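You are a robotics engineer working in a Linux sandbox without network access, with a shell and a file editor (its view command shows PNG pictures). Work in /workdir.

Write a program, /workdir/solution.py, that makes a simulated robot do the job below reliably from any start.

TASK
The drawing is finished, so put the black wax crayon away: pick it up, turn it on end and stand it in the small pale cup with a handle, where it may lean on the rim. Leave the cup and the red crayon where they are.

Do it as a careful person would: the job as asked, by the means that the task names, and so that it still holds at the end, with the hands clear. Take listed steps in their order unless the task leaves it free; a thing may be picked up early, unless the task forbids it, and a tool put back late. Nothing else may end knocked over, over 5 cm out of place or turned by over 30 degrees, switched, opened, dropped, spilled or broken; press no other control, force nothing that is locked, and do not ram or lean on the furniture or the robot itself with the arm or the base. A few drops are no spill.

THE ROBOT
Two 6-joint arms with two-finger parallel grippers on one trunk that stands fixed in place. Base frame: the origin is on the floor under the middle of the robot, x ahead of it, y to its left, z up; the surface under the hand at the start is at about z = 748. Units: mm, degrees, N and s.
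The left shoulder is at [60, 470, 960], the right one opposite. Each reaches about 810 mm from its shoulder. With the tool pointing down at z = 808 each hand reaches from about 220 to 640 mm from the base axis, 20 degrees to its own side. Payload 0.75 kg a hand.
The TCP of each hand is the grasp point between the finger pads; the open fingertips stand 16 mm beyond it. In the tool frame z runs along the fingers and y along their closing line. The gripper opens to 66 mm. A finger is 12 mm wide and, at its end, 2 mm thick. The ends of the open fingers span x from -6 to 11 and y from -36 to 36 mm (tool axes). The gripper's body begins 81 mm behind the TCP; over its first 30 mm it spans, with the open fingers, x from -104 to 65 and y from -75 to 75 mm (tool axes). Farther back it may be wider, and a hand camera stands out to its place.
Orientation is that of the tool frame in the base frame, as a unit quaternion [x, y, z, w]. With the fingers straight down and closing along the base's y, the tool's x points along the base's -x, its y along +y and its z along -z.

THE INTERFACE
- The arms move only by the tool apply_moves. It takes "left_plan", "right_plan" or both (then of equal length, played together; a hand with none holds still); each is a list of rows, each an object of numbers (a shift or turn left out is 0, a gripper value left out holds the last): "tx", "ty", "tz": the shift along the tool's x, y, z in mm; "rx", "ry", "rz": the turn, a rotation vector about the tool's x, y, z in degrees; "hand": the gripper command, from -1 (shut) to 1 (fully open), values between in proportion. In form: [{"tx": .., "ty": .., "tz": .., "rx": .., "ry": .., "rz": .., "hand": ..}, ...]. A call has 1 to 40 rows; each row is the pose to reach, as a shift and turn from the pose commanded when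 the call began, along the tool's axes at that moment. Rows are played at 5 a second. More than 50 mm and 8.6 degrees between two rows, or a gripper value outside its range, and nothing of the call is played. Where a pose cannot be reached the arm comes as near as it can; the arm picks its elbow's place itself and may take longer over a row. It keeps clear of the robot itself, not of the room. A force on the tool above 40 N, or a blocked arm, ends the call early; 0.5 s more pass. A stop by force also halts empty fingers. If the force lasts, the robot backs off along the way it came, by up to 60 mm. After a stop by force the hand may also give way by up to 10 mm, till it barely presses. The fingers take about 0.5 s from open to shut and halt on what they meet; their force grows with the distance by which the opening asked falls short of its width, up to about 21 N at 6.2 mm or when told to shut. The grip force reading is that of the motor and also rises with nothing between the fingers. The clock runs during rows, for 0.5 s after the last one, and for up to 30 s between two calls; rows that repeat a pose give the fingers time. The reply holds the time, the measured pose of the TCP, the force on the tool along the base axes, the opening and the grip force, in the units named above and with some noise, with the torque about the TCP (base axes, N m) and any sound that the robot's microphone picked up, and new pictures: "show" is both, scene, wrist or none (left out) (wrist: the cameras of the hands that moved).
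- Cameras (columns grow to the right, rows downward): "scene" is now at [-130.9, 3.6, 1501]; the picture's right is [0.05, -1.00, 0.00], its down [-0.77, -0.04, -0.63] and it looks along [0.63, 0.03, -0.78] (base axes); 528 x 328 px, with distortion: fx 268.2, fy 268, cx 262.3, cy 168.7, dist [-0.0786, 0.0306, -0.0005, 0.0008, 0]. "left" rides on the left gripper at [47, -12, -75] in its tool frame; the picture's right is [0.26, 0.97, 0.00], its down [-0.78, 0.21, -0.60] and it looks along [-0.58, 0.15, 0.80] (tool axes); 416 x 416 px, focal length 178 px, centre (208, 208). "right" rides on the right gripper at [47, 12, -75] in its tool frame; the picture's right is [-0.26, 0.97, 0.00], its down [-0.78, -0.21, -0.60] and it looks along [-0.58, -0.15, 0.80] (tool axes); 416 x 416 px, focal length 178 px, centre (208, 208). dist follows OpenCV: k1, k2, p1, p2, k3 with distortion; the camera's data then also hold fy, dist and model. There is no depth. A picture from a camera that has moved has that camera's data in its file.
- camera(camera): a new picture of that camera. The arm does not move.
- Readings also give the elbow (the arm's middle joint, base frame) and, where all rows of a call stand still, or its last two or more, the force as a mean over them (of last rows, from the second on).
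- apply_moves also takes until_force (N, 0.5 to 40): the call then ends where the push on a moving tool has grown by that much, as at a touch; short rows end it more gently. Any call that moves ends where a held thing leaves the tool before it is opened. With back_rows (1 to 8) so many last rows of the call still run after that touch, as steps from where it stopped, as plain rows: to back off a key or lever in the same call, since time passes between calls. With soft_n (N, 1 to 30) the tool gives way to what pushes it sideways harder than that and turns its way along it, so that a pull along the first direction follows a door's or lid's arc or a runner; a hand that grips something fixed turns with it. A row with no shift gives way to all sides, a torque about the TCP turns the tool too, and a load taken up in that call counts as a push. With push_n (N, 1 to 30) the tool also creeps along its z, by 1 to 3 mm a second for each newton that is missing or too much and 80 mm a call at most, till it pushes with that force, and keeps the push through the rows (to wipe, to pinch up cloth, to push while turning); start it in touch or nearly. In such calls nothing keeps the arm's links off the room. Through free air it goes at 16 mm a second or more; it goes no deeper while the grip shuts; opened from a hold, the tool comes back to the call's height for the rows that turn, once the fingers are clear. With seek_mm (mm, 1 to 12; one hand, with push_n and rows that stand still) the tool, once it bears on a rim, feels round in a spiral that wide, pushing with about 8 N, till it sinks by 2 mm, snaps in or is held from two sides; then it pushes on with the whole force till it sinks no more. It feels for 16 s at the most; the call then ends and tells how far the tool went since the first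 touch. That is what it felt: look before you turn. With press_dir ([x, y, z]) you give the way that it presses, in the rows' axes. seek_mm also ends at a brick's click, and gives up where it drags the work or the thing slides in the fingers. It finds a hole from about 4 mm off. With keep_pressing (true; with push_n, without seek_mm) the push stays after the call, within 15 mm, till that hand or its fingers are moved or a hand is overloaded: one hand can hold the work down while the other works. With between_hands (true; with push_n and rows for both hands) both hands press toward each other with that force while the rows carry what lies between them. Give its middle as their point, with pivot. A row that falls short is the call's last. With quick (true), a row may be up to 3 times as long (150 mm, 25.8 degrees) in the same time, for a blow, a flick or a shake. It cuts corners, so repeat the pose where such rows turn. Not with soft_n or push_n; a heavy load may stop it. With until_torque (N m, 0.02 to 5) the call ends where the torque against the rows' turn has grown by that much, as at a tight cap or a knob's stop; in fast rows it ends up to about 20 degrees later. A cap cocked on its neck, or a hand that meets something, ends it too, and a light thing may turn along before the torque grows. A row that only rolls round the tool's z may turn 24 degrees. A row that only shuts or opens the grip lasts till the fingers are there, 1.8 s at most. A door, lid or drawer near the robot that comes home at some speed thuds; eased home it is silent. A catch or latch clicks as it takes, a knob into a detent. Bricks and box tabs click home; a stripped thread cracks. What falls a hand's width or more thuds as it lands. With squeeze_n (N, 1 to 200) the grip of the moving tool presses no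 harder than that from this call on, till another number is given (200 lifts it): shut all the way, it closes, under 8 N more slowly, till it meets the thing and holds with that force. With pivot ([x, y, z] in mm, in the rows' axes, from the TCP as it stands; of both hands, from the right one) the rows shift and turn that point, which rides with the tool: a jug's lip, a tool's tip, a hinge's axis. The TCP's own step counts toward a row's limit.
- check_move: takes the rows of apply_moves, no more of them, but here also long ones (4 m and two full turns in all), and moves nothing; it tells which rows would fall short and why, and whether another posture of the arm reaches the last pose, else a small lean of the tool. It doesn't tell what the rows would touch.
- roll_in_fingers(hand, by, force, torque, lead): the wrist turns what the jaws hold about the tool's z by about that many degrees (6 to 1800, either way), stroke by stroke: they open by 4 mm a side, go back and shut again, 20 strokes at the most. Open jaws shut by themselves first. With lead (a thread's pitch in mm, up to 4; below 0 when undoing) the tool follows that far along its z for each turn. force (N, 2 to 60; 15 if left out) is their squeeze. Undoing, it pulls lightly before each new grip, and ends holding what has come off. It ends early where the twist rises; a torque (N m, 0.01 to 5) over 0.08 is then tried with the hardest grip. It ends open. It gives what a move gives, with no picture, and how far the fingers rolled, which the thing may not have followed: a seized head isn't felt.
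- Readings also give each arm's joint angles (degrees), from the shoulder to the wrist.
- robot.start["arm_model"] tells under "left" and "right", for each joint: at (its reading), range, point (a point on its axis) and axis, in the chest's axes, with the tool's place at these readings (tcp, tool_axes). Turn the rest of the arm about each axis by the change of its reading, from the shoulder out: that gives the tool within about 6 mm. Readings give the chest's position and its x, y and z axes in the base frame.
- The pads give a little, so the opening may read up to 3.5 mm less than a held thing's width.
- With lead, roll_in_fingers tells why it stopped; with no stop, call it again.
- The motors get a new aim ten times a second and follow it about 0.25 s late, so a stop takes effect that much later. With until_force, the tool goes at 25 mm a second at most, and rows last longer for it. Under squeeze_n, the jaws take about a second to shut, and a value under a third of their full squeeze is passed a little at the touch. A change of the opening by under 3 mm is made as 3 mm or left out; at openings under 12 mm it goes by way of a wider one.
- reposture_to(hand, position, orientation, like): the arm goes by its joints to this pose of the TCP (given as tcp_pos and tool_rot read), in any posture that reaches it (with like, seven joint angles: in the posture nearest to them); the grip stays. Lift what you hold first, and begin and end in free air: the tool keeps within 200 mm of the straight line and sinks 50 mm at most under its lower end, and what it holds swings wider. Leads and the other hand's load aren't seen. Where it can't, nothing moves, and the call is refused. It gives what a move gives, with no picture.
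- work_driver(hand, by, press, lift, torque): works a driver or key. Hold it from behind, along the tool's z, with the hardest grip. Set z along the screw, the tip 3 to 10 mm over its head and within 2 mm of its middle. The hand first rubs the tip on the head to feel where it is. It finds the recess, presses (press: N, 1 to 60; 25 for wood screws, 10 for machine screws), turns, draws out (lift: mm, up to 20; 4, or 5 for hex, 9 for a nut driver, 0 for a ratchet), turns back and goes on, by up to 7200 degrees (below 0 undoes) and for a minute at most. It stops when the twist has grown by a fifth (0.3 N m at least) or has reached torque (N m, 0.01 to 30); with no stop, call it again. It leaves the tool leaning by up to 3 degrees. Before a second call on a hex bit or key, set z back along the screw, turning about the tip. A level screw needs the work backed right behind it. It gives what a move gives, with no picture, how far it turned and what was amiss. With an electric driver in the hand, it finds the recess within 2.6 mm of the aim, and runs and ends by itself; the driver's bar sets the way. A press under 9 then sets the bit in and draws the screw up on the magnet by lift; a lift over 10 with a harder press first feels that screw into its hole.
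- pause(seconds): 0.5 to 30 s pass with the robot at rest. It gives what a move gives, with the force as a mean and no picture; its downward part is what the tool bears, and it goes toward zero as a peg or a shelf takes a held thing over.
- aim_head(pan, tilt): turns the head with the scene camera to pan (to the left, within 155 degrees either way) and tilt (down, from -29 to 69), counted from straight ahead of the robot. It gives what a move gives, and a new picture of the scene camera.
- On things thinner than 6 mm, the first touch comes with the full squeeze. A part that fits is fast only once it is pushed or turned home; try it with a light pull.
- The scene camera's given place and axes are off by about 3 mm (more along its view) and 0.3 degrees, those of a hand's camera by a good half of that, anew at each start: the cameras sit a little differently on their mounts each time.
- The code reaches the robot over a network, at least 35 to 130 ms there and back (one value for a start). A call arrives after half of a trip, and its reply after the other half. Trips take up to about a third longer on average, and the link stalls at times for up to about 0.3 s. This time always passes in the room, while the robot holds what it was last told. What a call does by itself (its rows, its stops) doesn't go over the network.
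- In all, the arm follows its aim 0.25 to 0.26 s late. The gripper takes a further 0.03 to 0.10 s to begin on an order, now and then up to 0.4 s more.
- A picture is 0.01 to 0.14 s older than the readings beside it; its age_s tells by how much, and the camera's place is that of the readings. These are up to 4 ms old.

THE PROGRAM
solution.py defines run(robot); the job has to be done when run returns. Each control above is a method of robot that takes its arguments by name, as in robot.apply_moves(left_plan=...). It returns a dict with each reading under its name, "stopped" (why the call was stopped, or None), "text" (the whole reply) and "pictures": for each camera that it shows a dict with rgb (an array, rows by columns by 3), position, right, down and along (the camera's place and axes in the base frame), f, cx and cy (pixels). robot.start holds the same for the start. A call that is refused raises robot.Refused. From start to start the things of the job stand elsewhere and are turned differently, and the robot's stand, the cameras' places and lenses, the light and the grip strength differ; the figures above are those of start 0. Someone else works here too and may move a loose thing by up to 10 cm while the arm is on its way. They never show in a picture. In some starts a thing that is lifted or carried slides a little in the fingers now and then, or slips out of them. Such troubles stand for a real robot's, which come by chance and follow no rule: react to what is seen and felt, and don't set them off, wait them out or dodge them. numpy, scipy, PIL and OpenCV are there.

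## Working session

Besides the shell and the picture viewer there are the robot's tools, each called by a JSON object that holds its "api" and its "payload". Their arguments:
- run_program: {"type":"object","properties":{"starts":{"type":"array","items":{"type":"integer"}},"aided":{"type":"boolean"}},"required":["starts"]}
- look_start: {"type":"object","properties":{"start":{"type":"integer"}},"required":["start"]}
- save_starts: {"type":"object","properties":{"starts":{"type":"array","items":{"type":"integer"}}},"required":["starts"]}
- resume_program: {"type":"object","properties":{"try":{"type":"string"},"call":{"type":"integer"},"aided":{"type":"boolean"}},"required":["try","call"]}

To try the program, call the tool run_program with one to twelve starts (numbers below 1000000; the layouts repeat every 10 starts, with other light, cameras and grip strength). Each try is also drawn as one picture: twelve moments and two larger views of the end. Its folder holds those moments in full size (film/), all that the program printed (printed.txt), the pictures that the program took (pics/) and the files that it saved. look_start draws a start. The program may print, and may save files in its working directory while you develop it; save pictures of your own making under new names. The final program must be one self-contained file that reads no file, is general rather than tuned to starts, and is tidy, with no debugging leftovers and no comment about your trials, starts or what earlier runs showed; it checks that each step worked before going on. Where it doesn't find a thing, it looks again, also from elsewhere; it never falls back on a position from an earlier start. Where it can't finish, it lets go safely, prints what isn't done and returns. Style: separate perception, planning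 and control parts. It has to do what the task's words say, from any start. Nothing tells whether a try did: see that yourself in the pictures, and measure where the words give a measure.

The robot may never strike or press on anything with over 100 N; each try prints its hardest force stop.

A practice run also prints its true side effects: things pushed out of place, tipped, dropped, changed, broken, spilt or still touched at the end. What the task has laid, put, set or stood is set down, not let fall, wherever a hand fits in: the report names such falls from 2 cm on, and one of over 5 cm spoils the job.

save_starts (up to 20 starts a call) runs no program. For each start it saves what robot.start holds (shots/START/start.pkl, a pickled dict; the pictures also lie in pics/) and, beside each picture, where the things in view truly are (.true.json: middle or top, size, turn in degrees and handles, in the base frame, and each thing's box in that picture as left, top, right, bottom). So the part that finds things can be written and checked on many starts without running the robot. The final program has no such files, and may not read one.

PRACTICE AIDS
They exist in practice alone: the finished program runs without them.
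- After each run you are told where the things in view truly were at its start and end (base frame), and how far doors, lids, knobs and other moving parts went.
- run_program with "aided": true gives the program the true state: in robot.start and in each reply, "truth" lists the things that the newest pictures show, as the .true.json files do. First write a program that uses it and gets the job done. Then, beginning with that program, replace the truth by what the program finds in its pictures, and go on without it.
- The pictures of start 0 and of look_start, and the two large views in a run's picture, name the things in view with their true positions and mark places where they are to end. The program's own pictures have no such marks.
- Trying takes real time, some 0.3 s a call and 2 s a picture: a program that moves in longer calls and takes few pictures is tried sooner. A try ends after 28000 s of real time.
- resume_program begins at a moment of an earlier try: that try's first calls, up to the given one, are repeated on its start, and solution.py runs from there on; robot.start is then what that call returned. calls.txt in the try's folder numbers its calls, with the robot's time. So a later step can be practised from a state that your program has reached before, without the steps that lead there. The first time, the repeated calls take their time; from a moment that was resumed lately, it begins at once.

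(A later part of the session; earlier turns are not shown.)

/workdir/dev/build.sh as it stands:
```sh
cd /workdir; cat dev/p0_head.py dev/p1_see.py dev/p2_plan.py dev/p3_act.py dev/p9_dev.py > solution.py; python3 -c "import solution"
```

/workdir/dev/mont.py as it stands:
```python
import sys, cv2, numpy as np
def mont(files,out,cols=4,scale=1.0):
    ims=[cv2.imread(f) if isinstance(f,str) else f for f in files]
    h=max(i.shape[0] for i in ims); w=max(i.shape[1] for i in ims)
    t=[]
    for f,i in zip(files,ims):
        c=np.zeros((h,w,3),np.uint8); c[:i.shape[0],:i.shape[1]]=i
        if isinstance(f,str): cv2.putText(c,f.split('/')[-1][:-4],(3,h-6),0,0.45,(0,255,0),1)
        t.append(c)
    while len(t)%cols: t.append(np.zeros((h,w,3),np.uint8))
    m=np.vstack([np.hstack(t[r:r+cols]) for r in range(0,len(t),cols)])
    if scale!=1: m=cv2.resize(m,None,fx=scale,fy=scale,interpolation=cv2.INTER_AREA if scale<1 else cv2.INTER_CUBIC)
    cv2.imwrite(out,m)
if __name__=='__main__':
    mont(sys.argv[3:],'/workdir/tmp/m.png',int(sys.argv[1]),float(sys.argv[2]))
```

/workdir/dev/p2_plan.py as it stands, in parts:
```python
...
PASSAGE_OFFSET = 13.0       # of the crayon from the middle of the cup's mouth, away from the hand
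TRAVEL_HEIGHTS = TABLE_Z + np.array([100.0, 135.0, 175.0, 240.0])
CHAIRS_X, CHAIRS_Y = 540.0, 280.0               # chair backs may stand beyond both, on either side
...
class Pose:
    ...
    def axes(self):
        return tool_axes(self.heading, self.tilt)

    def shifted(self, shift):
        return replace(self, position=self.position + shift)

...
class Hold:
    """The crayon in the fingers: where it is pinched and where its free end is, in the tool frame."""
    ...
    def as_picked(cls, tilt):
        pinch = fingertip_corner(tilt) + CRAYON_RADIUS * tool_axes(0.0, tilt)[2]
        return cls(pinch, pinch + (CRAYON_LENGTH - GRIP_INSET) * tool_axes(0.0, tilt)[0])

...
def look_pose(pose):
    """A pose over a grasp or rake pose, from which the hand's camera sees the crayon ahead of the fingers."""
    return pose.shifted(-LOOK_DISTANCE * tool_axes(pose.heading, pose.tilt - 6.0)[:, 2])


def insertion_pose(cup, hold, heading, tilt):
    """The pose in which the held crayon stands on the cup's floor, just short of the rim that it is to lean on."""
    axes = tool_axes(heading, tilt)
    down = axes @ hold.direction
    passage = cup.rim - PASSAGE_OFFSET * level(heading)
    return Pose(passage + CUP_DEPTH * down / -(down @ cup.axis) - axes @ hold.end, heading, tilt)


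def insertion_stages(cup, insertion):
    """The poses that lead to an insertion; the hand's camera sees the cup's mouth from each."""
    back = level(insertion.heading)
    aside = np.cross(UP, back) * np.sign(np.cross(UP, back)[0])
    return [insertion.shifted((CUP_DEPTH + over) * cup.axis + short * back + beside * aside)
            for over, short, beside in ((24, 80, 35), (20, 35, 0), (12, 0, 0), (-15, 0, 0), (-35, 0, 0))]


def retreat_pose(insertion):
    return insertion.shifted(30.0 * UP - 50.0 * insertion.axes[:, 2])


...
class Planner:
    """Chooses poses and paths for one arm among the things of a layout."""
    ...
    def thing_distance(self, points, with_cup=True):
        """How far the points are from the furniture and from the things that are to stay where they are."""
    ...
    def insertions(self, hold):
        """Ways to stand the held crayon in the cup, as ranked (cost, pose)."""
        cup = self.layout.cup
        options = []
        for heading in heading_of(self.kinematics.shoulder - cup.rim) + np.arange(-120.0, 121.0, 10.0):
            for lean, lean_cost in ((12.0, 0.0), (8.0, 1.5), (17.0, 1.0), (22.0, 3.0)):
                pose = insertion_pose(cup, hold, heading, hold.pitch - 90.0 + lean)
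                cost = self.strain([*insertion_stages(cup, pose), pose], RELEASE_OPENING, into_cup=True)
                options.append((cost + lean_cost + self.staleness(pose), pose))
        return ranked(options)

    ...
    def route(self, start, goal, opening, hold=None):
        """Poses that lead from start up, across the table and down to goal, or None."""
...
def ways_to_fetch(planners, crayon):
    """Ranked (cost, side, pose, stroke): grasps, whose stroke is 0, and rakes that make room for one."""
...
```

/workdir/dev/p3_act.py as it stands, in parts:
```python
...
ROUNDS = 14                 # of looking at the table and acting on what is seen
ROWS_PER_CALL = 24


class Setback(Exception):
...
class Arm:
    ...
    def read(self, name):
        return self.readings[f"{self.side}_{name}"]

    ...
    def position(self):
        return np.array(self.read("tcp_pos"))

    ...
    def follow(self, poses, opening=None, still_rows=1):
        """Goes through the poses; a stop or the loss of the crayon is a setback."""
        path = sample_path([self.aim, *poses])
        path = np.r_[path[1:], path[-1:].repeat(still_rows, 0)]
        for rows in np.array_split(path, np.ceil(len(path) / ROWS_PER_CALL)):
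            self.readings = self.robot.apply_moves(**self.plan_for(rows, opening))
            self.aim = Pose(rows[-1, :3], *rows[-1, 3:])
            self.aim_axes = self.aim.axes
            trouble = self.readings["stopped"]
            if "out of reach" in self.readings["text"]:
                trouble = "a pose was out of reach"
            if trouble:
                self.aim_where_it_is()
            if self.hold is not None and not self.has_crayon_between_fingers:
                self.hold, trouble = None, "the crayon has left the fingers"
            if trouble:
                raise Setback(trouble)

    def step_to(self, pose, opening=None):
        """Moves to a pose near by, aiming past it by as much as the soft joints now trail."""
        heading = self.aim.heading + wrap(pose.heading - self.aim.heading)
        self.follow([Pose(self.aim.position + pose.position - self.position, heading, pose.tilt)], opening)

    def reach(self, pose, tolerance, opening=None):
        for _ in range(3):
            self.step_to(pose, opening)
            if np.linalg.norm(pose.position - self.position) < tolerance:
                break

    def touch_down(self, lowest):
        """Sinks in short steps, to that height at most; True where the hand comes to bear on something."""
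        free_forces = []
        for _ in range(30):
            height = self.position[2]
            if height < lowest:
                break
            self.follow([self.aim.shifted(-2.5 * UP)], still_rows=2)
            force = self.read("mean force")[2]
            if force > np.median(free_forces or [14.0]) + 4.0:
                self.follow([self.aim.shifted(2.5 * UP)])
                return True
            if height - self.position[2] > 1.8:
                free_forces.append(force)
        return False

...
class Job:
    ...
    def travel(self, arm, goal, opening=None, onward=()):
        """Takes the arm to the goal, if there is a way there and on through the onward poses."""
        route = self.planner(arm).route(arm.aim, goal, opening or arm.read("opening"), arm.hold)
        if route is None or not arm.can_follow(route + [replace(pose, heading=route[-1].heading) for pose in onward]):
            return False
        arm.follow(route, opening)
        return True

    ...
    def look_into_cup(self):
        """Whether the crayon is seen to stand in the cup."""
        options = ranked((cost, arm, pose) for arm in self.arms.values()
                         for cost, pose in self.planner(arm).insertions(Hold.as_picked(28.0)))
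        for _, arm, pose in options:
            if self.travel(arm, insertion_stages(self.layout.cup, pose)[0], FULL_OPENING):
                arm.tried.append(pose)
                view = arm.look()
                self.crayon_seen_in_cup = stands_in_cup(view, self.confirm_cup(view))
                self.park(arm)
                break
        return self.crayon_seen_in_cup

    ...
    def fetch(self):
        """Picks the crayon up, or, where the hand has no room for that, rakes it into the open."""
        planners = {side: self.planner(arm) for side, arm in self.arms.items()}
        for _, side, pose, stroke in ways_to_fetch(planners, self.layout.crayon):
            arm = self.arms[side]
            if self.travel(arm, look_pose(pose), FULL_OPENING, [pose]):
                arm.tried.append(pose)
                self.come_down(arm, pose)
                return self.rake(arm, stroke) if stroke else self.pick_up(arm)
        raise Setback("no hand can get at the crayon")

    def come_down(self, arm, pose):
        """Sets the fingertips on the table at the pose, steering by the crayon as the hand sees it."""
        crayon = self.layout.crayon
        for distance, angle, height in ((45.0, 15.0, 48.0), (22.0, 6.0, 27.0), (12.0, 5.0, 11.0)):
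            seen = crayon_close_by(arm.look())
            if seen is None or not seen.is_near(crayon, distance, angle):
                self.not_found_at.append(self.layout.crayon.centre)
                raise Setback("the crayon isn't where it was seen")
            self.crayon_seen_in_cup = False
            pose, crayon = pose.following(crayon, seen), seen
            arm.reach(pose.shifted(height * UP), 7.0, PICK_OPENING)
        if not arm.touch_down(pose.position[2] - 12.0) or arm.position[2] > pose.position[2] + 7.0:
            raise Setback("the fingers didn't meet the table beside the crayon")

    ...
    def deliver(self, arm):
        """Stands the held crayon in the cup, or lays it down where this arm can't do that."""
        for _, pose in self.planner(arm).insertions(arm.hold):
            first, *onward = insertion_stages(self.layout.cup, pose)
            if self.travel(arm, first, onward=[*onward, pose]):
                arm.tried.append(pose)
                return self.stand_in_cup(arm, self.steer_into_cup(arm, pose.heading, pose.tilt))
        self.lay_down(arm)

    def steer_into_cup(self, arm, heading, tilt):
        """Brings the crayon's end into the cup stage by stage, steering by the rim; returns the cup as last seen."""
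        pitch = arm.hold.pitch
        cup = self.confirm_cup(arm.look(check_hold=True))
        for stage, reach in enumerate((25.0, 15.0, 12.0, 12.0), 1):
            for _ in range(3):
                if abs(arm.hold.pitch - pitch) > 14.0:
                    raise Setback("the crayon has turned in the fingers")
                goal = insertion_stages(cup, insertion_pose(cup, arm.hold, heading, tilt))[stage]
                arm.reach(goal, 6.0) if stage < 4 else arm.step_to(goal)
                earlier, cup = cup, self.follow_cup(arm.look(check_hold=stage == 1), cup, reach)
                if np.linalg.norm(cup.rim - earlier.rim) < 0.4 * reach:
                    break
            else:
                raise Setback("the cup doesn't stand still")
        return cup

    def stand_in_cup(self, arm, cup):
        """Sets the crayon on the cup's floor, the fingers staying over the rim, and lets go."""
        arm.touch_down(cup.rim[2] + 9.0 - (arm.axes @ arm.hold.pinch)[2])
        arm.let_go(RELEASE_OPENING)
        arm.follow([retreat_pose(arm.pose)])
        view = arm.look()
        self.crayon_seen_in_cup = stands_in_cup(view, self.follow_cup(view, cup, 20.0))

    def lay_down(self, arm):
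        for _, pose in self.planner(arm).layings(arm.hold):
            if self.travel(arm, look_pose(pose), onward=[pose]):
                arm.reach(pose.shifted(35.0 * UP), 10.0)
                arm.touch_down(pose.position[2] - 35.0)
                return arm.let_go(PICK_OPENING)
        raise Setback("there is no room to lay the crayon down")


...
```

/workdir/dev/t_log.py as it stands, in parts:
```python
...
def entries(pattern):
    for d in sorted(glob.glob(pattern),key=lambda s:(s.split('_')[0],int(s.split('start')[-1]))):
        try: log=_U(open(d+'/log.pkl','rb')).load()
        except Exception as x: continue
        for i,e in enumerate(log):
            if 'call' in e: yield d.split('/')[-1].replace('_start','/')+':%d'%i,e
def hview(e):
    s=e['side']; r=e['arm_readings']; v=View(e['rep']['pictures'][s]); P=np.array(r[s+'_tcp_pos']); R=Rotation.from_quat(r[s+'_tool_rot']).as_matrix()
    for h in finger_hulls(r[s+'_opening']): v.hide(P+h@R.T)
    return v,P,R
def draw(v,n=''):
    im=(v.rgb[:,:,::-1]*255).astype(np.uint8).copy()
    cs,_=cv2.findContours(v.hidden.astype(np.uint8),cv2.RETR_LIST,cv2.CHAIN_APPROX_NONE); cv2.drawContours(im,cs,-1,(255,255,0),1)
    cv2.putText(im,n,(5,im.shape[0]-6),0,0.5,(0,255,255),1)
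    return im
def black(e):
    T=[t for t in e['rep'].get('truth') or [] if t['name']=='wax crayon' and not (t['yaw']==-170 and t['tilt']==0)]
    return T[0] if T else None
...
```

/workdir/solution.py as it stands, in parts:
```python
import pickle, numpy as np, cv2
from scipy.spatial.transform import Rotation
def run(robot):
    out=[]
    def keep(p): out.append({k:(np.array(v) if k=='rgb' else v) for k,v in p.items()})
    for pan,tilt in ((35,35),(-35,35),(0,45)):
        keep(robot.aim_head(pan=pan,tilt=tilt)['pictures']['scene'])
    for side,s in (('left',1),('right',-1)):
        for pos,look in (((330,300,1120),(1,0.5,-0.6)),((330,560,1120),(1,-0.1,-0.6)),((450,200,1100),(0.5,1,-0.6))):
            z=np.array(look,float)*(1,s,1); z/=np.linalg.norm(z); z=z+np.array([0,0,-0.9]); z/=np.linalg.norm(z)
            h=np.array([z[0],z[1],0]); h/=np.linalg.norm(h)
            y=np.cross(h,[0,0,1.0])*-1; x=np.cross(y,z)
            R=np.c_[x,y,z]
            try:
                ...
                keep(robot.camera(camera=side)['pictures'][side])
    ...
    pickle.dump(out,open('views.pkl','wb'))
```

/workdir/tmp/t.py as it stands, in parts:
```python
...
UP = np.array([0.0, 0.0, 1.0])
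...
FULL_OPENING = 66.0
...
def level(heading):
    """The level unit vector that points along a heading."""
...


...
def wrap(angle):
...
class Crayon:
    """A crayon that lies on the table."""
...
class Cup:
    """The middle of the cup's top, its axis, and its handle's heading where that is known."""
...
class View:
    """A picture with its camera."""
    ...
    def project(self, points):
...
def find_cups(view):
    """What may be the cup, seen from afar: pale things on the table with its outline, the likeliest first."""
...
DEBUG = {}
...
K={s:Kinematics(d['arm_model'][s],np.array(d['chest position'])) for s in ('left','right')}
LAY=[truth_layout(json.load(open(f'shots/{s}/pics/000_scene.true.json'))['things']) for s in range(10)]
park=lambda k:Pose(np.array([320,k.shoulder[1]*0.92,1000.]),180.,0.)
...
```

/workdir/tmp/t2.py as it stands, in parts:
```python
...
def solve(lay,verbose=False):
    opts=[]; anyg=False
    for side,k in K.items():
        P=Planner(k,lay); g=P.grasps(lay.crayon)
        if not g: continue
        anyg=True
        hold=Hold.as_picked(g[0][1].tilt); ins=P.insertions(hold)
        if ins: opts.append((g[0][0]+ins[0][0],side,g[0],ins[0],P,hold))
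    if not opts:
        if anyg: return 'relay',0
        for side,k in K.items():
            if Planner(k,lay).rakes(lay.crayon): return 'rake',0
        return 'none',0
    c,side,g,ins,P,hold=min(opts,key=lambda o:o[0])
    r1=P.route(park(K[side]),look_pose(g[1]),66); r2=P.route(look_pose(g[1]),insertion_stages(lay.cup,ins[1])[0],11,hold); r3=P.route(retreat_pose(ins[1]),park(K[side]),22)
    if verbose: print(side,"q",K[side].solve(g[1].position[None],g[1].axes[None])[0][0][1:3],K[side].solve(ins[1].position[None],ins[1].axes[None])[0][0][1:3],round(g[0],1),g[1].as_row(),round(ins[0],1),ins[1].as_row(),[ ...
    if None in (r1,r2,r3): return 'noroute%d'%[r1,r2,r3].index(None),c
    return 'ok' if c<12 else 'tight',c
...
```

```bash
cd /workdir/dev; python3 - <<'E'
s=open('p3_act.py').read()
s=s.replace('''            trouble = self.readings["stopped"]
            if "out of reach" in self.readings["text"]:
                trouble = "a pose was out of reach"
            if trouble:
''','''            warnings = (meaning for words, meaning in WARNINGS.items() if words in self.readings["text"])
            trouble = self.readings["stopped"] or next(warnings, None)
            if trouble:
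''')
s=s.replace('''ROWS_PER_CALL = 24
''','''ROWS_PER_CALL = 24
WARNINGS = {"out of reach": "a pose was out of reach", "leant on": "the arm has touched something"}
''')
s=s.replace('''            if self.travel(arm, insertion_stages(self.layout.cup, pose)[0], FULL_OPENING):
                arm.tried.append(pose)
''','''            arm.tried.append(pose)
            if self.travel(arm, insertion_stages(self.layout.cup, pose)[0], FULL_OPENING):
''')
s=s.replace('''            if self.travel(arm, look_pose(pose), FULL_OPENING, [pose]):
                arm.tried.append(pose)
''','''            arm.tried.append(pose)
            if self.travel(arm, look_pose(pose), FULL_OPENING, [pose]):
''')
s=s.replace('''            if self.travel(arm, first, onward=[*onward, pose]):
                arm.tried.append(pose)
''','''            arm.tried.append(pose)
            if self.travel(arm, first, onward=[*onward, pose]):
''')
s=s.replace('''                arm.reach(goal, 6.0) if stage < 4 else arm.step_to(goal)
''','''                arm.reach(goal, 6.0, tries=3 if stage < 4 else 1)
''')
s=s.replace('''    def reach(self, pose, tolerance, opening=None):
        for _ in range(3):
''','''    def reach(self, pose, tolerance, opening=None, tries=3):
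        for _ in range(tries):
''')
open('p3_act.py','w').write(s)
E
cd ..; cat > dev/t_mc2.py <<'E'
def solve2(lay):
    planners={s:Planner(k,lay) for s,k in K.items()}
    W=ways_to_fetch(planners,lay.crayon)
    for c,side,pose,stroke in W:
        if planners[side].route(park(K[side]),look_pose(pose),66) is None: continue
        if stroke: return 'rake',c
        hold=Hold.as_picked(pose.tilt)
        for c2,ins in planners[side].insertions(hold):
            if planners[side].route(look_pose(pose),insertion_stages(lay.cup,ins)[0],11,hold) is not None:
                return ('ok' if c<12 else 'tight') if planners[side].route(retreat_pose(ins),park(K[side]),22) else 'nopark',c
        return 'relay',c
    return 'none',0
rng=np.random.default_rng(int(sys.argv[2])); C=collections.Counter()
for i in range(int(sys.argv[1])):
    L=LAY[i%10]; sh=rng.uniform(60,100)*level(rng.uniform(0,360))
    if i%40<30: L=replace(L,crayon=Crayon(L.crayon.centre+sh,L.crayon.heading+rng.uniform(-90,90))); w='crayon'
    else: L=replace(L,cup=Cup(L.cup.rim+sh,UP,L.cup.handle+rng.uniform(-45,45))); w='cup'
    P=Planner(K['left'],L); gap=P.thing_distance(np.linspace(*L.crayon.ends,9)).min()
    if gap<10 or L.cup.rim[0]<210: continue
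    r,c=solve2(L); C[w,r]+=1
    if r not in('ok','tight','rake'): print(i%10,w,r,L.crayon.centre,round(L.crayon.heading),L.cup.rim,round(gap))
print(sorted(C.items()))
E
(cat dev/p0_head.py dev/p1_see.py dev/p2_plan.py; sed '/^t0=time/,$d' dev/t_mc.py; cat dev/t_mc2.py) > tmp/t.py; export OMP_NUM_THREADS=1; (timeout 560 python3 tmp/t.py 200 1 > tmp/a.txt &  timeout 560 python3 tmp/t.py 200 2 > tmp/b.txt; wait); cat tmp/a.txt tmp/b.txt
```

```text
5 crayon none [190. 126. 753.] -10 [376.  91. 806.] 37
5 crayon none [196.  79. 753.] 19 [376.  91. 806.] 37
6 crayon none [181. -49. 753.] -106 [403.  84. 806.] 37
8 cup relay [375.  50. 753.] -225 [384. 116. 806.] 23
[(('crayon', 'none'), 3), (('crayon', 'ok'), 104), (('crayon', 'rake'), 7), (('crayon', 'tight'), 18), (('cup', 'ok'), 36), (('cup', 'rake'), 2), (('cup', 'relay'), 1), (('cup', 'tight'), 5)]
8 cup relay [375.  50. 753.] -225 [312. 167. 806.] 61
5 crayon none [198. 158. 753.] -18 [376.  91. 806.] 37
5 crayon none [178.  92. 753.] -111 [376.  91. 806.] 37
6 crayon none [185. -17. 753.] -111 [403.  84. 806.] 37
5 crayon none [177. 124. 753.] -136 [376.  91. 806.] 37
[(('crayon', 'none'), 4), (('crayon', 'ok'), 113), (('crayon', 'rake'), 7), (('crayon', 'tight'), 15), (('cup', 'ok'), 41), (('cup', 'rake'), 3), (('cup', 'relay'), 1), (('cup', 'tight'), 4)]
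```

```bash
cd /workdir; cat > tmp/x.py <<'E'
import collections
byrun=collections.defaultdict(list)
for n,e in entries('runs/0*'): byrun[n.split(':')[0]].append((n,e))
seen=set()
for run,L in byrun.items():
    first=None; st=int(run.split('/')[1])
    for n,e in L:
        if 'grip' in e['tag'] or 'rake' in e['tag']: break
        t=black(e)
        if t is None: continue
        if first is None: first=t
        elif np.linalg.norm(np.array(t['centre'])-first['centre'])>8:
            if st not in seen: print(st%10,run,first['centre'][:2],t['centre'][:2],round(np.linalg.norm(np.array(t['centre'])-first['centre'])),round(wrap(t['yaw']-first['yaw'])),e['tag'],e['rep'].get('time_s'))
            seen.add(st); break
E
(cat dev/p0_head.py dev/p1_see.py dev/p2_plan.py dev/t_log.py; cat tmp/x.py) > tmp/t.py; python3 tmp/t.py | sort
```

```text
0 011/20 [301.0, -27.0] [242.0, -46.0] 62 -5 reach<come_down<fetch 15.4
0 012/40 [301.0, -27.0] [331.0, -100.0] 79 -79 reach<come_down<fetch 16.9
1 010/21 [376.0, -103.0] [332.0, -159.0] 71 -95 reach<come_down<fetch 12.6
2 010/22 [457.0, 60.0] [456.0, 75.0] 57 -1 reach<pick_up<fetch 28.2
2 012/32 [457.0, 59.0] [493.0, 117.0] 68 -9 reach<come_down<fetch 14.3
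2 013/52 [457.0, 60.0] [455.0, 23.0] 37 0 reach<come_down<fetch 13.1
3 009/3 [307.0, -81.0] [364.0, -67.0] 59 4 reach<come_down<fetch 13.2
3 010/13 [307.0, -80.0] [276.0, -147.0] 74 103 reach<come_down<fetch 14.9
3 013/43 [307.0, -81.0] [295.0, -71.0] 16 0 reach<come_down<fetch 19.6
4 010/14 [330.0, -246.0] [341.0, -246.0] 56 4 reach<pick_up<fetch 23.7
4 011/24 [330.0, -246.0] [389.0, -276.0] 66 175 reach<come_down<fetch 14.3
5 010/15 [270.0, 131.0] [325.0, 172.0] 69 102 reach<come_down<fetch 13.4
5 010/25 [270.0, 131.0] [276.0, 123.0] 68 0 reach<pick_up<fetch 27.9
6 010/16 [269.0, -49.0] [322.0, -7.0] 68 88 reach<come_down<fetch 13.5
6 011/26 [269.0, -49.0] [332.0, -19.0] 70 -71 reach<come_down<fetch 15.0
6 012/36 [269.0, -49.0] [289.0, -91.0] 47 -8 reach<come_down<fetch 15.2
7 010/17 [384.0, -207.0] [413.0, -267.0] 67 -108 reach<come_down<fetch 13.6
7 012/37 [384.0, -207.0] [447.0, -258.0] 81 72 reach<come_down<fetch 14.8
7 013/47 [384.0, -207.0] [383.0, -187.0] 20 -6 look<come_down<fetch None
8 010/18 [375.0, 50.0] [377.0, 34.0] 54 0 reach<pick_up<fetch 38.7
9 010/19 [306.0, -13.0] [255.0, -41.0] 58 -173 reach<come_down<fetch 14.4
9 011/29 [306.0, -14.0] [320.0, -64.0] 52 7 reach<come_down<fetch 16.2
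```

```bash
cd /workdir; sed -n 44,62p runs/012_start39/calls.txt | cut -c1-200; cat > dev/e6.py <<'E'
import numpy as np
from scipy.spatial.transform import Rotation
def run(robot):
    side='right'
    def see(tag):
        r=robot.camera(camera=side)
        print(tag,[(t.get('centre',t.get('top')),t['yaw'],t.get('tilt')) for t in r['truth'] if t['name']=='wax crayon' and t['yaw']!=-170 or 'top' in t])
    R=Rotation.from_quat(robot.start[side+'_tool_rot']).as_matrix()
    def mv(d,hand=None,n=3):
        t=np.array(d,float)@R; row=dict(tx=t[0],ty=t[1],tz=t[2])
        if hand is not None: row['hand']=2*hand/66-1
        r=robot.apply_moves(**{side+'_plan':[row]*n}); print('   ',r[side+'_tcp_pos'],r[side+'_wrist_force'],r[side+'_opening'])
    see('start')
    mv((0,0,-2.5)); see('down')
    mv((0,0,-2.5)); see('down')
    mv((0,0,-2.5)); see('down')
    mv((0,0,2.5),n=2); see('back')
    mv((0,0,0),22,5); see('open')
    mv(np.array([0,0,10.])-15*R[:,2]); see('retreat')
    mv(np.array([0,0,20.])-35*R[:,2]); see('retreat')
E
cp dev/e6.py solution.py
```

```text
44 59.1 s camera
45 61.6 s apply_moves
46 62.7 s apply_moves
47 63.9 s apply_moves
48 65.1 s apply_moves
49 66.3 s apply_moves
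50 67.5 s apply_moves
51 68.7 s apply_moves
52 69.8 s apply_moves
53 71.0 s apply_moves
54 72.2 s apply_moves
55 73.3 s apply_moves
56 74.3 s apply_moves
57 76.1 s apply_moves
58 77.5 s apply_moves
59 77.5 s camera
60 79.8 s check_move
61 84.2 s apply_moves
62 85.3 s aim_head
```

{"api": "resume_program", "payload": {"try": "012_start39", "call": 52, "aided": true}}

```text
start 39: the program ran to its end; ended at 79 s after 15 calls; force stops 0; side effects: none; picture: runs/015_start39/film.png
truly, at the start (base frame, mm): wax crayon middle [306.0, -14.0, 753.0], turned -14.0 degrees; espresso cup top [328.0, 117.0, 755.0], turned -92.0 degrees; espresso cup middle [327.0, 100.0, 777.0], turned -92.0 degrees; wax crayon middle [309.0, -301.0, 753.0], turned -170.0 degrees
truly, at the end (base frame, mm): wax crayon middle [331.0, 119.0, 788.0], turned 146.0 degrees; espresso cup top [328.0, 118.0, 755.0], turned -89.0 degrees; espresso cup middle [328.0, 100.0, 777.0], turned -89.0 degrees
start [([333.0, 123.0, 799.0], 144.0, 81), ([328.0, 117.0, 755.0], -92.0, None)]
    [341.1, 105.9, 816.4] [-2.0, -6.1, 5.7] 9.5
down [([333.0, 122.0, 796.0], 144.0, 80), ([328.0, 117.0, 755.0], -92.0, None)]
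    [341.7, 106.4, 816.4] [-3.4, -5.9, 8.0] 9.5
down [([333.0, 123.0, 796.0], 144.0, 81), ([328.0, 117.0, 755.0], -92.0, None)]
    [342.0, 107.2, 816.3] [-4.8, -13.3, 10.8] 9.5
down [([333.0, 124.0, 796.0], 144.0, 80), ([328.0, 117.0, 755.0], -92.0, None)]
    [342.0, 107.3, 816.3] [-2.7, -8.8, 7.0] 9.5
back [([333.0, 124.0, 796.0], 144.0, 80), ([328.0, 117.0, 755.0], -92.0, None)]
    [341.7, 106.3, 812.1] [-1.9, -8.2, 6.1] 21.6
open [([332.0, 117.0, 788.0], 144.0, 56), ([328.0, 117.0, 755.0], -92.0, None)]
    [329.7, 97.9, 810.7] [6.3, 15.3, -8.3] 21.8
retreat [([324.0, 113.0, 793.0], 146.0, 65), ([326.0, 116.0, 760.0], -91.0, None)]
    [307.3, 80.1, 848.0] [4.5, 16.5, -10.0] 21.6
retreat [([331.0, 119.0, 788.0], 146.0, 55), ([328.0, 118.0, 755.0], -89.0, None)]
```

```bash
cd /workdir; python3 - <<'E'
s=open('dev/e6.py').read()
s=s[:s.index("    see('start')")]+'''    mv((0,0,-2.5)); mv((0,0,-2.5)); mv((0,0,-2.5)); see('down')
    mv((0,0,8),n=2); see('back')
    mv((0,0,0),22,5); see('open')
    mv((0,0,12),n=2); see('up')
    mv((0,0,12),n=2); see('up')
    mv((0,0,10),n=2); see('up')
    mv(-20*R[:,2]); see('retreat')
    mv(-30*R[:,2]); see('retreat')
'''
open('solution.py','w').write(s)
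E
```

```text
(no output)
```

{"api": "resume_program", "payload": {"try": "012_start39", "call": 52, "aided": true}}

```text
start 39: the program ran to its end; ended at 82 s after 18 calls; force stops 0; side effects: none; picture: runs/016_start39/film.png
truly, at the start (base frame, mm): wax crayon middle [306.0, -14.0, 753.0], turned -14.0 degrees; espresso cup top [328.0, 117.0, 755.0], turned -92.0 degrees; espresso cup middle [327.0, 100.0, 777.0], turned -92.0 degrees; wax crayon middle [309.0, -301.0, 753.0], turned -170.0 degrees
truly, at the end (base frame, mm): wax crayon middle [332.0, 117.0, 788.0], turned 143.0 degrees; espresso cup top [328.0, 117.0, 755.0], turned -92.0 degrees; espresso cup middle [327.0, 100.0, 777.0], turned -92.0 degrees
    [341.6, 105.8, 816.5] [-3.8, -5.6, 6.6] 9.5
    [341.6, 106.3, 816.4] [-2.6, -6.6, 7.4] 9.5
    [341.9, 106.9, 816.3] [-4.2, -13.0, 10.7] 9.5
down [([333.0, 124.0, 796.0], 144.0, 80), ([328.0, 117.0, 755.0], -92.0, None)]
    [341.8, 106.9, 816.3] [0.5, -2.2, 2.8] 9.5
back [([333.0, 124.0, 796.0], 144.0, 80), ([328.0, 117.0, 755.0], -92.0, None)]
    [341.5, 106.1, 814.9] [0.0, 1.6, 2.5] 21.6
open [([332.0, 117.0, 788.0], 143.0, 56), ([328.0, 117.0, 755.0], -92.0, None)]
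    [340.4, 103.8, 811.9] [2.6, 9.7, -5.3] 21.6
up [([332.0, 117.0, 788.0], 143.0, 56), ([328.0, 117.0, 755.0], -92.0, None)]
    [339.6, 103.0, 815.7] [6.1, 16.2, -11.0] 21.6
up [([332.0, 117.0, 788.0], 143.0, 56), ([328.0, 117.0, 755.0], -92.0, None)]
    [339.0, 103.4, 824.6] [2.9, 10.5, -9.6] 21.6
up [([332.0, 117.0, 788.0], 143.0, 56), ([328.0, 117.0, 755.0], -92.0, None)]
    [328.5, 94.7, 837.9] [5.5, 15.2, -8.5] 21.6
retreat [([332.0, 117.0, 788.0], 143.0, 56), ([328.0, 117.0, 755.0], -92.0, None)]
    [308.1, 80.7, 856.3] [4.7, 18.2, -8.8] 21.6
retreat [([332.0, 117.0, 788.0], 143.0, 56), ([328.0, 117.0, 755.0], -92.0, None)]
```

```bash
cd /workdir/dev; python3 - <<'E'
s=open('p2_plan.py').read()
s=s.replace('''def retreat_pose(insertion):
    return insertion.shifted(30.0 * UP - 50.0 * insertion.axes[:, 2])
''','''def retreat_poses(insertion):
    """The way out of the cup: straight up until the fingertips are clear of the rim, then back."""
    return [insertion.shifted(25.0 * UP), insertion.shifted(30.0 * UP - 45.0 * insertion.axes[:, 2])]
''')
s=s.replace('''            for lean, lean_cost in ((12.0, 0.0), (8.0, 1.5), (17.0, 1.0), (22.0, 3.0)):
                pose = insertion_pose(cup, hold, heading, hold.pitch - 90.0 + lean)
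''','''            for lean, lean_cost in ((8.0, 0.0), (12.0, 0.7), (17.0, 2.0), (22.0, 4.0)):
                pose = insertion_pose(cup, hold, heading, max(hold.pitch - 90.0 + lean, FLATTEST_TILT))
''')
s=s.replace('''TRAVEL_HEIGHTS =''','''FLATTEST_TILT = -67.0       # at which the fingers still clear the cup's rim
TRAVEL_HEIGHTS =''')
open('p2_plan.py','w').write(s)
s=open('p3_act.py').read()
s=s.replace('''    def touch_down(self, lowest):
        """Sinks in short steps, to that height at most; True where the hand comes to bear on something."""
''','''    def touch_down(self, lowest, easing):
        """Sinks in short steps, to that height at most; True where the hand comes to bear on something.

        The aim is then raised by easing, to take the load off.
        """
''')
s=s.replace("self.follow([self.aim.shifted(2.5 * UP)])","self.follow([self.aim.shifted(easing * UP)])")
s=s.replace("arm.touch_down(pose.position[2] - 12.0)","arm.touch_down(pose.position[2] - 12.0, easing=2.5)")
s=s.replace("arm.touch_down(cup.rim[2] + 9.0 - (arm.axes @ arm.hold.pinch)[2])","arm.touch_down(cup.rim[2] + 9.0 - (arm.axes @ arm.hold.pinch)[2], easing=8.0)")
s=s.replace("arm.touch_down(pose.position[2] - 35.0)","arm.touch_down(pose.position[2] - 35.0, easing=5.0)")
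s=s.replace('''        arm.follow([retreat_pose(arm.pose)])
''','''        for pose in retreat_poses(arm.pose):
            arm.reach(pose, 10.0)
''')
open('p3_act.py','w').write(s)
for f in ('t_mc.py','t_mc2.py'):
    s=open(f).read().replace("retreat_pose(ins[1])","retreat_poses(ins[1])[-1]").replace("retreat_pose(ins)","retreat_poses(ins)[-1]"); open(f,'w').write(s)
E
cd ..; cat dev/p0_head.py dev/p1_see.py dev/p2_plan.py dev/t_mc.py > tmp/t2.py; python3 tmp/t2.py 0; sh dev/build.sh
```

```text
right q [53. 65.] [54. 69.] 1.9 [327. -33. 765. 167.  22.] 0.8 [ 418.  119.  825. -141.  -60.] [(16, 855), (18, 899), (20, 1000)]
right q [45. 83.] [43. 93.] 1.0 [ 396. -121.  765.  137.   22.] 0.0 [246.  48. 825. -60. -60.] [(16, 883), (32, 899), (24, 1000)]
left q [49. 73.] [ 29. 125.] 1.4 [ 462.   85.  765. -101.   22.] 0.0 [387. 348. 825.  90. -60.] [(19, 855), (34, 923), (20, 1000)]
right q [45. 83.] [47. 83.] 2.2 [ 332.  -91.  765. -201.   22.] 0.0 [ 462.  -11.  825. -171.  -60.] [(14, 855), (16, 899), (16, 1000)]
right q [42. 90.] [ 33. 109.] 0.0 [ 357. -236.  764. -159.   28.] 0.0 [277.  14. 827. -84. -54.] [(14, 923), (20, 901), (20, 1000)]
left q [37. 96.] [ 37. 114.] 10.2 [283. 112. 764. 124.   8.] 0.0 [376.  86. 821.  90. -67.] [(13, 859), (15, 894), (20, 1000)]
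right q [42. 88.] [51. 75.] 1.0 [292. -62. 765. 150.  22.] 0.0 [ 407.   86.  825. -152.  -60.] [(14, 855), (18, 899), (19, 1000)]
right q [49. 73.] [46. 85.] 1.3 [ 406. -192.  765.  214.   22.] 0.0 [285. 114. 825. -81. -60.] [(11, 899), (19, 899), (24, 963)]
left q [38. 95.] [ 34. 121.] 6.8 [358.  68. 765. -37.  15.] 0.0 [355. 206. 823.  79. -67.] [(38, 858), (35, 897), (22, 1000)]
right q [ 35. 103.] [50. 75.] 1.8 [299. -40. 765.  76.  22.] 0.9 [ 332.  120.  825. -145.  -56.] [(19, 855), (28, 899), (20, 1000)]
13.368481397628784
[]
```

{"api": "run_program", "payload": {"starts": [39,50,53,55,56,57,58,60,62,64,69,71], "aided": true}}

```text
start 39: the program ran to its end; ended at 83 s after 62 calls; force stops 0; side effects: none; picture: runs/017_start39/film.png
truly, at the start (base frame, mm): wax crayon middle [306.0, -14.0, 753.0], turned -14.0 degrees; espresso cup top [328.0, 117.0, 755.0], turned -92.0 degrees; espresso cup middle [327.0, 100.0, 777.0], turned -92.0 degrees; wax crayon middle [309.0, -301.0, 753.0], turned -170.0 degrees
truly, at the end (base frame, mm): wax crayon middle [341.0, 127.0, 795.0], turned 148.0 degrees; espresso cup top [328.0, 117.0, 755.0], turned -92.0 degrees; wax crayon middle [309.0, -301.0, 753.0], turned -170.0 degrees; espresso cup middle [327.0, 100.0, 777.0], turned -92.0 degrees
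The black crayon stands in the cup.

start 50: the program ran to its end; ended at 70 s after 52 calls; force stops 0; side effects: none; picture: runs/017_start50/film.png
truly, at the start (base frame, mm): wax crayon middle [301.0, -27.0, 753.0], turned 77.0 degrees; espresso cup top [415.0, 116.0, 755.0], turned 92.0 degrees; espresso cup middle [414.0, 133.0, 777.0], turned 92.0 degrees; wax crayon middle [340.0, -318.0, 753.0], turned -170.0 degrees
truly, at the end (base frame, mm): wax crayon middle [429.0, 125.0, 796.0], turned 125.0 degrees; espresso cup top [415.0, 116.0, 755.0], turned 92.0 degrees; wax crayon middle [340.0, -318.0, 753.0], turned -170.0 degrees; espresso cup middle [414.0, 133.0, 777.0], turned 92.0 degrees
The black crayon stands in the cup.

start 53: the program ran to its end; ended at 100 s after 64 calls; force stops 0; side effects: none; picture: runs/017_start53/film.png
truly, at the start (base frame, mm): wax crayon middle [307.0, -81.0, 753.0], turned -111.0 degrees; espresso cup top [458.0, -12.0, 755.0], turned -63.0 degrees; wax crayon middle [471.0, -251.0, 753.0], turned -170.0 degrees; espresso cup middle [466.0, -27.0, 777.0], turned -63.0 degrees; cut glass vase middle [770.0, -55.0, 866.0], turned 90.0 degrees; mixed bouquet middle [771.0, -40.0, 1038.0], turned 90.0 degrees
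truly, at the end (base frame, mm): wax crayon middle [476.0, -10.0, 796.0], turned -61.0 degrees; espresso cup top [458.0, -12.0, 755.0], turned -62.0 degrees; wax crayon middle [471.0, -251.0, 753.0], turned -170.0 degrees
Looking again: the crayon isn't where it was seen.
The black crayon stands in the cup.

start 55: the program ran to its end; ended at 87 s after 65 calls; force stops 0; side effects: none; picture: runs/017_start55/film.png
truly, at the start (base frame, mm): wax crayon middle [270.0, 131.0, 753.0], turned 34.0 degrees; espresso cup top [376.0, 91.0, 755.0], turned 24.0 degrees; wax crayon middle [340.0, -92.0, 753.0], turned -170.0 degrees; espresso cup middle [392.0, 98.0, 777.0], turned 24.0 degrees; cut glass vase middle [770.0, -55.0, 866.0], turned 90.0 degrees
truly, at the end (base frame, mm): wax crayon middle [376.0, 76.0, 794.0], turned -29.0 degrees; espresso cup top [376.0, 91.0, 755.0], turned 24.0 degrees; espresso cup middle [392.0, 98.0, 777.0], turned 24.0 degrees; wax crayon middle [340.0, -92.0, 753.0], turned -170.0 degrees
The black crayon stands in the cup.

start 56: the program ran to its end; ended at 72 s after 56 calls; force stops 0; side effects: none; picture: runs/017_start56/film.png
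truly, at the start (base frame, mm): wax crayon middle [269.0, -49.0, 753.0], turned 60.0 degrees; espresso cup top [403.0, 84.0, 755.0], turned 22.0 degrees; espresso cup middle [419.0, 90.0, 777.0], turned 22.0 degrees; wax crayon middle [390.0, -165.0, 753.0], turned -170.0 degrees
truly, at the end (base frame, mm): wax crayon middle [417.0, 94.0, 796.0], turned 120.0 degrees; espresso cup top [403.0, 84.0, 755.0], turned 22.0 degrees; wax crayon middle [390.0, -165.0, 753.0], turned -170.0 degrees; espresso cup middle [419.0, 90.0, 777.0], turned 22.0 degrees
The black crayon stands in the cup.

start 57: the program ran to its end; ended at 78 s after 57 calls; force stops 0; side effects: none; picture: runs/017_start57/film.png
truly, at the start (base frame, mm): wax crayon middle [384.0, -207.0, 753.0], turned 124.0 degrees; espresso cup top [286.0, 110.0, 755.0], turned 147.0 degrees; wax crayon middle [340.0, -293.0, 753.0], turned -170.0 degrees; espresso cup middle [271.0, 120.0, 777.0], turned 147.0 degrees
truly, at the end (base frame, mm): wax crayon middle [280.0, 127.0, 796.0], turned -168.0 degrees; espresso cup top [286.0, 110.0, 755.0], turned 147.0 degrees; wax crayon middle [340.0, -293.0, 753.0], turned -170.0 degrees; espresso cup middle [271.0, 120.0, 777.0], turned 147.0 degrees
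The black crayon stands in the cup.

start 58: the program ran to its end; ended at 79 s after 53 calls; force stops 0; side effects: none; picture: runs/017_start58/film.png
truly, at the start (base frame, mm): wax crayon middle [375.0, 50.0, 753.0], turned -135.0 degrees; espresso cup top [356.0, 210.0, 755.0], turned -19.0 degrees; wax crayon middle [340.0, -52.0, 753.0], turned -170.0 degrees; espresso cup middle [372.0, 205.0, 777.0], turned -19.0 degrees; cut glass vase middle [770.0, -5.0, 866.0], turned 90.0 degrees
truly, at the end (base frame, mm): wax crayon middle [354.0, 207.0, 788.0], turned 14.0 degrees; espresso cup top [356.0, 210.0, 755.0], turned -19.0 degrees; espresso cup middle [372.0, 205.0, 777.0], turned -19.0 degrees
The black crayon stands in the cup.

start 60: the program ran to its end; ended at 76 s after 54 calls; force stops 0; side effects: none; picture: runs/017_start60/film.png
truly, at the start (base frame, mm): wax crayon middle [301.0, -27.0, 753.0], turned 77.0 degrees; espresso cup top [415.0, 116.0, 755.0], turned 92.0 degrees; espresso cup middle [414.0, 133.0, 777.0], turned 92.0 degrees; wax crayon middle [340.0, -318.0, 753.0], turned -170.0 degrees
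truly, at the end (base frame, mm): wax crayon middle [431.0, 126.0, 796.0], turned 139.0 degrees; espresso cup top [416.0, 116.0, 755.0], turned 94.0 degrees; wax crayon middle [340.0, -318.0, 753.0], turned -170.0 degrees; espresso cup middle [415.0, 133.0, 777.0], turned 94.0 degrees
The black crayon stands in the cup.

start 62: the program ran to its end; ended at 557 s after 305 calls; force stops 0; side effects: none; picture: runs/017_start62/film.png
truly, at the start (base frame, mm): wax crayon middle [457.0, 60.0, 753.0], turned -11.0 degrees; espresso cup top [387.0, 352.0, 755.0], turned -103.0 degrees; espresso cup middle [383.0, 335.0, 777.0], turned -103.0 degrees; wax crayon middle [340.0, -78.0, 753.0], turned -170.0 degrees
truly, at the end (base frame, mm): wax crayon middle [362.0, 56.0, 753.0], turned 1.0 degrees; espresso cup top [387.0, 352.0, 755.0], turned -103.0 degrees; espresso cup middle [383.0, 335.0, 777.0], turned -103.0 degrees; wax crayon middle [340.0, -78.0, 753.0], turned -170.0 degrees
Looking again: the cup isn't where it was seen.
Looking again: the cup wasn't found.
Looking again: the cup wasn't found.
Looking again: the cup wasn't found.
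Looking again: the cup wasn't found.
Looking again: the cup wasn't found.
Looking again: the cup wasn't found.
Looking again: the cup wasn't found.
Looking again: the cup isn't where it was seen.
Looking again: the cup wasn't found.
Looking again: the cup wasn't found.
Looking again: the cup wasn't found.
Looking again: the cup wasn't found.
Looking again: the cup wasn't found.
Not done: the black crayon doesn't stand in the cup.

start 64: the program ran to its end; ended at 100 s after 71 calls; force stops 0; side effects: none; picture: runs/017_start64/film.png
truly, at the start (base frame, mm): wax crayon middle [330.0, -246.0, 753.0], turned -69.0 degrees; espresso cup top [277.0, 10.0, 755.0], turned -150.0 degrees; espresso cup middle [262.0, 1.0, 777.0], turned -150.0 degrees; wax crayon middle [340.0, -328.0, 753.0], turned -170.0 degrees
truly, at the end (base frame, mm): wax crayon middle [278.0, 28.0, 796.0], turned 51.0 degrees; espresso cup top [277.0, 11.0, 755.0], turned -150.0 degrees; wax crayon middle [340.0, -328.0, 753.0], turned -170.0 degrees
Looking again: the crayon isn't where it was seen.
The black crayon stands in the cup.

start 69: the program ran to its end; ended at 77 s after 56 calls; force stops 0; side effects: none; picture: runs/017_start69/film.png
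truly, at the start (base frame, mm): wax crayon middle [306.0, -14.0, 753.0], turned -14.0 degrees; espresso cup top [328.0, 117.0, 755.0], turned -92.0 degrees; espresso cup middle [327.0, 100.0, 777.0], turned -92.0 degrees; wax crayon middle [309.0, -301.0, 753.0], turned -170.0 degrees
truly, at the end (base frame, mm): wax crayon middle [335.0, 128.0, 793.0], turned 124.0 degrees; espresso cup top [328.0, 117.0, 755.0], turned -92.0 degrees; wax crayon middle [309.0, -301.0, 753.0], turned -170.0 degrees; espresso cup middle [327.0, 100.0, 777.0], turned -92.0 degrees
The black crayon stands in the cup.

start 71: the program ran to its end; ended at 77 s after 55 calls; force stops 0; side effects: none; picture: runs/017_start71/film.png
truly, at the start (base frame, mm): wax crayon middle [376.0, -103.0, 753.0], turned 47.0 degrees; espresso cup top [248.0, 45.0, 755.0], turned -120.0 degrees; espresso cup middle [239.0, 30.0, 777.0], turned -120.0 degrees; wax crayon middle [343.0, -301.0, 753.0], turned -170.0 degrees
truly, at the end (base frame, mm): wax crayon middle [244.0, 62.0, 796.0], turned -152.0 degrees; espresso cup top [248.0, 45.0, 755.0], turned -120.0 degrees; wax crayon middle [343.0, -301.0, 753.0], turned -170.0 degrees
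The black crayon stands in the cup.
```

```bash
cd /workdir; grep -A1 -E "aim_head|camera look<(scout|steer|look_into)" runs/017_start62/trace.txt | cut -c1-220 | grep -v "^--" | head -44; cat > tmp/x.py <<'E'
ims=[]
for n,e in entries('runs/017_start62'):
    if e['call']=='aim_head' and len(ims)<2:
        v=View(e['rep']['pictures']['scene']); im=draw(v,n); print(n,[c.rim for c in find_cups(v)],DEBUG)
        if not ims: ims.append(cv2.resize(im,None,fx=1.25,fy=1.25))
        u=v.project(np.array([387,352,790.])).astype(int); ims.append(cv2.resize(im[u[1]-35:u[1]+35,u[0]-50:u[0]+50],None,fx=5.9,fy=5.9,interpolation=cv2.INTER_CUBIC))
    if e['call']=='camera' and ('scout' in e['tag'] or 'steer' in e['tag']) and len(ims)<6:
        v,P,R=hview(e); ims.append(draw(v,n))
mont(ims,'tmp/m.png',3,0.8)
E
(cat dev/p0_head.py dev/p1_see.py dev/p2_plan.py dev/t_log.py; cat tmp/x.py) > tmp/t.py; python3 tmp/t.py
```

```text
5 aim_head survey None 6.7 ([457.0, 60.0, 753.0], -11.0, 0) ([387.0, 352.0, 755.0], -103.0, None)
    dbg {'find_cup': array([22., 19.])}
8 camera look<scout left None ([457.0, 60.0, 753.0], -11.0, 0) ([387.0, 352.0, 755.0], -103.0, None)
    dbg {'find_cup': array([24., 21.])}
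13 camera look<scout left None ([457.0, 60.0, 753.0], -11.0, 0) ([387.0, 352.0, 755.0], -103.0, None)
    dbg {'find_cup': array([22., 22.])}
16 camera look<scout left None ([457.0, 60.0, 753.0], -11.0, 0) ([387.0, 352.0, 755.0], -103.0, None)
    dbg {'find_cup': array([26., 23.]), 'handle': array([5., 2.])}
41 camera look<steer_into_cup<deliver right None ([330.0, -22.0, 847.0], -143.0, 64) ([387.0, 352.0, 755.0], -103.0, None)
    dbg {'length': np.float64(68.0), 'track': array([51., 31.,  2.])}
46 aim_head survey None 83.1 ([295.0, -436.0, 971.0], 82.0, 31) ([387.0, 352.0, 755.0], -103.0, None)
    dbg {'find_cup': array([22., 17.])}
49 camera look<scout left None ([296.0, -436.0, 973.0], 82.0, 31) ([387.0, 352.0, 755.0], -103.0, None)
    dbg {'find_cup': array([22., 21.])}
54 camera look<scout left None ([297.0, -436.0, 974.0], 82.0, 31) ([387.0, 352.0, 755.0], -103.0, None)
    dbg {'find_cup': array([22., 22.])}
57 camera look<scout left None ([297.0, -436.0, 974.0], 82.0, 31) ([387.0, 352.0, 755.0], -103.0, None)
    dbg {'find_cup': array([24., 23.])}
60 camera look<scout left None ([297.0, -436.0, 974.0], 82.0, 31) ([387.0, 352.0, 755.0], -103.0, None)
    dbg {'find_cup': array([22., 22.])}
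64 aim_head survey None 116.1 ([297.0, -436.0, 975.0], 82.0, 31) ([387.0, 352.0, 755.0], -103.0, None)
    dbg {'find_cup': array([21., 18.])}
67 camera look<scout left None ([297.0, -436.0, 975.0], 82.0, 31) ([387.0, 352.0, 755.0], -103.0, None)
    dbg {'find_cup': array([23., 21.])}
72 camera look<scout left None ([297.0, -436.0, 975.0], 82.0, 31) ([387.0, 352.0, 755.0], -103.0, None)
    dbg {'find_cup': array([22., 22.])}
75 camera look<scout left None ([297.0, -436.0, 975.0], 82.0, 31) ([387.0, 352.0, 755.0], -103.0, None)
    dbg {'find_cup': array([23., 22.])}
78 camera look<scout left None ([297.0, -436.0, 975.0], 82.0, 31) ([387.0, 352.0, 755.0], -103.0, None)
    dbg {'find_cup': array([22., 22.])}
82 aim_head survey None 148.7 ([297.0, -436.0, 975.0], 82.0, 32) ([387.0, 352.0, 755.0], -103.0, None)
    dbg {'find_cup': array([21., 18.])}
85 camera look<scout left None ([297.0, -436.0, 975.0], 82.0, 32) ([387.0, 352.0, 755.0], -103.0, None)
    dbg {'find_cup': array([21., 20.])}
90 camera look<scout left None ([297.0, -436.0, 975.0], 82.0, 32) ([387.0, 352.0, 755.0], -103.0, None)
    dbg {'find_cup': array([22., 22.])}
93 camera look<scout left None ([297.0, -436.0, 975.0], 82.0, 32) ([387.0, 352.0, 755.0], -103.0, None)
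    dbg {'find_cup': array([23., 23.])}
96 camera look<scout left None ([297.0, -436.0, 975.0], 82.0, 32) ([387.0, 352.0, 755.0], -103.0, None)
    dbg {'find_cup': array([22., 22.])}
100 aim_head survey None 181.7 ([297.0, -436.0, 975.0], 82.0, 32) ([387.0, 352.0, 755.0], -103.0, None)
    dbg {'find_cup': array([22., 18.])}
103 camera look<scout left None ([297.0, -436.0, 975.0], 82.0, 32) ([387.0, 352.0, 755.0], -103.0, None)
    dbg {'find_cup': array([22., 20.])}
017/62:5 [] {'find_cup': (np.float64(0.21928657591342926), np.float64(0.18981143832206726))}
```

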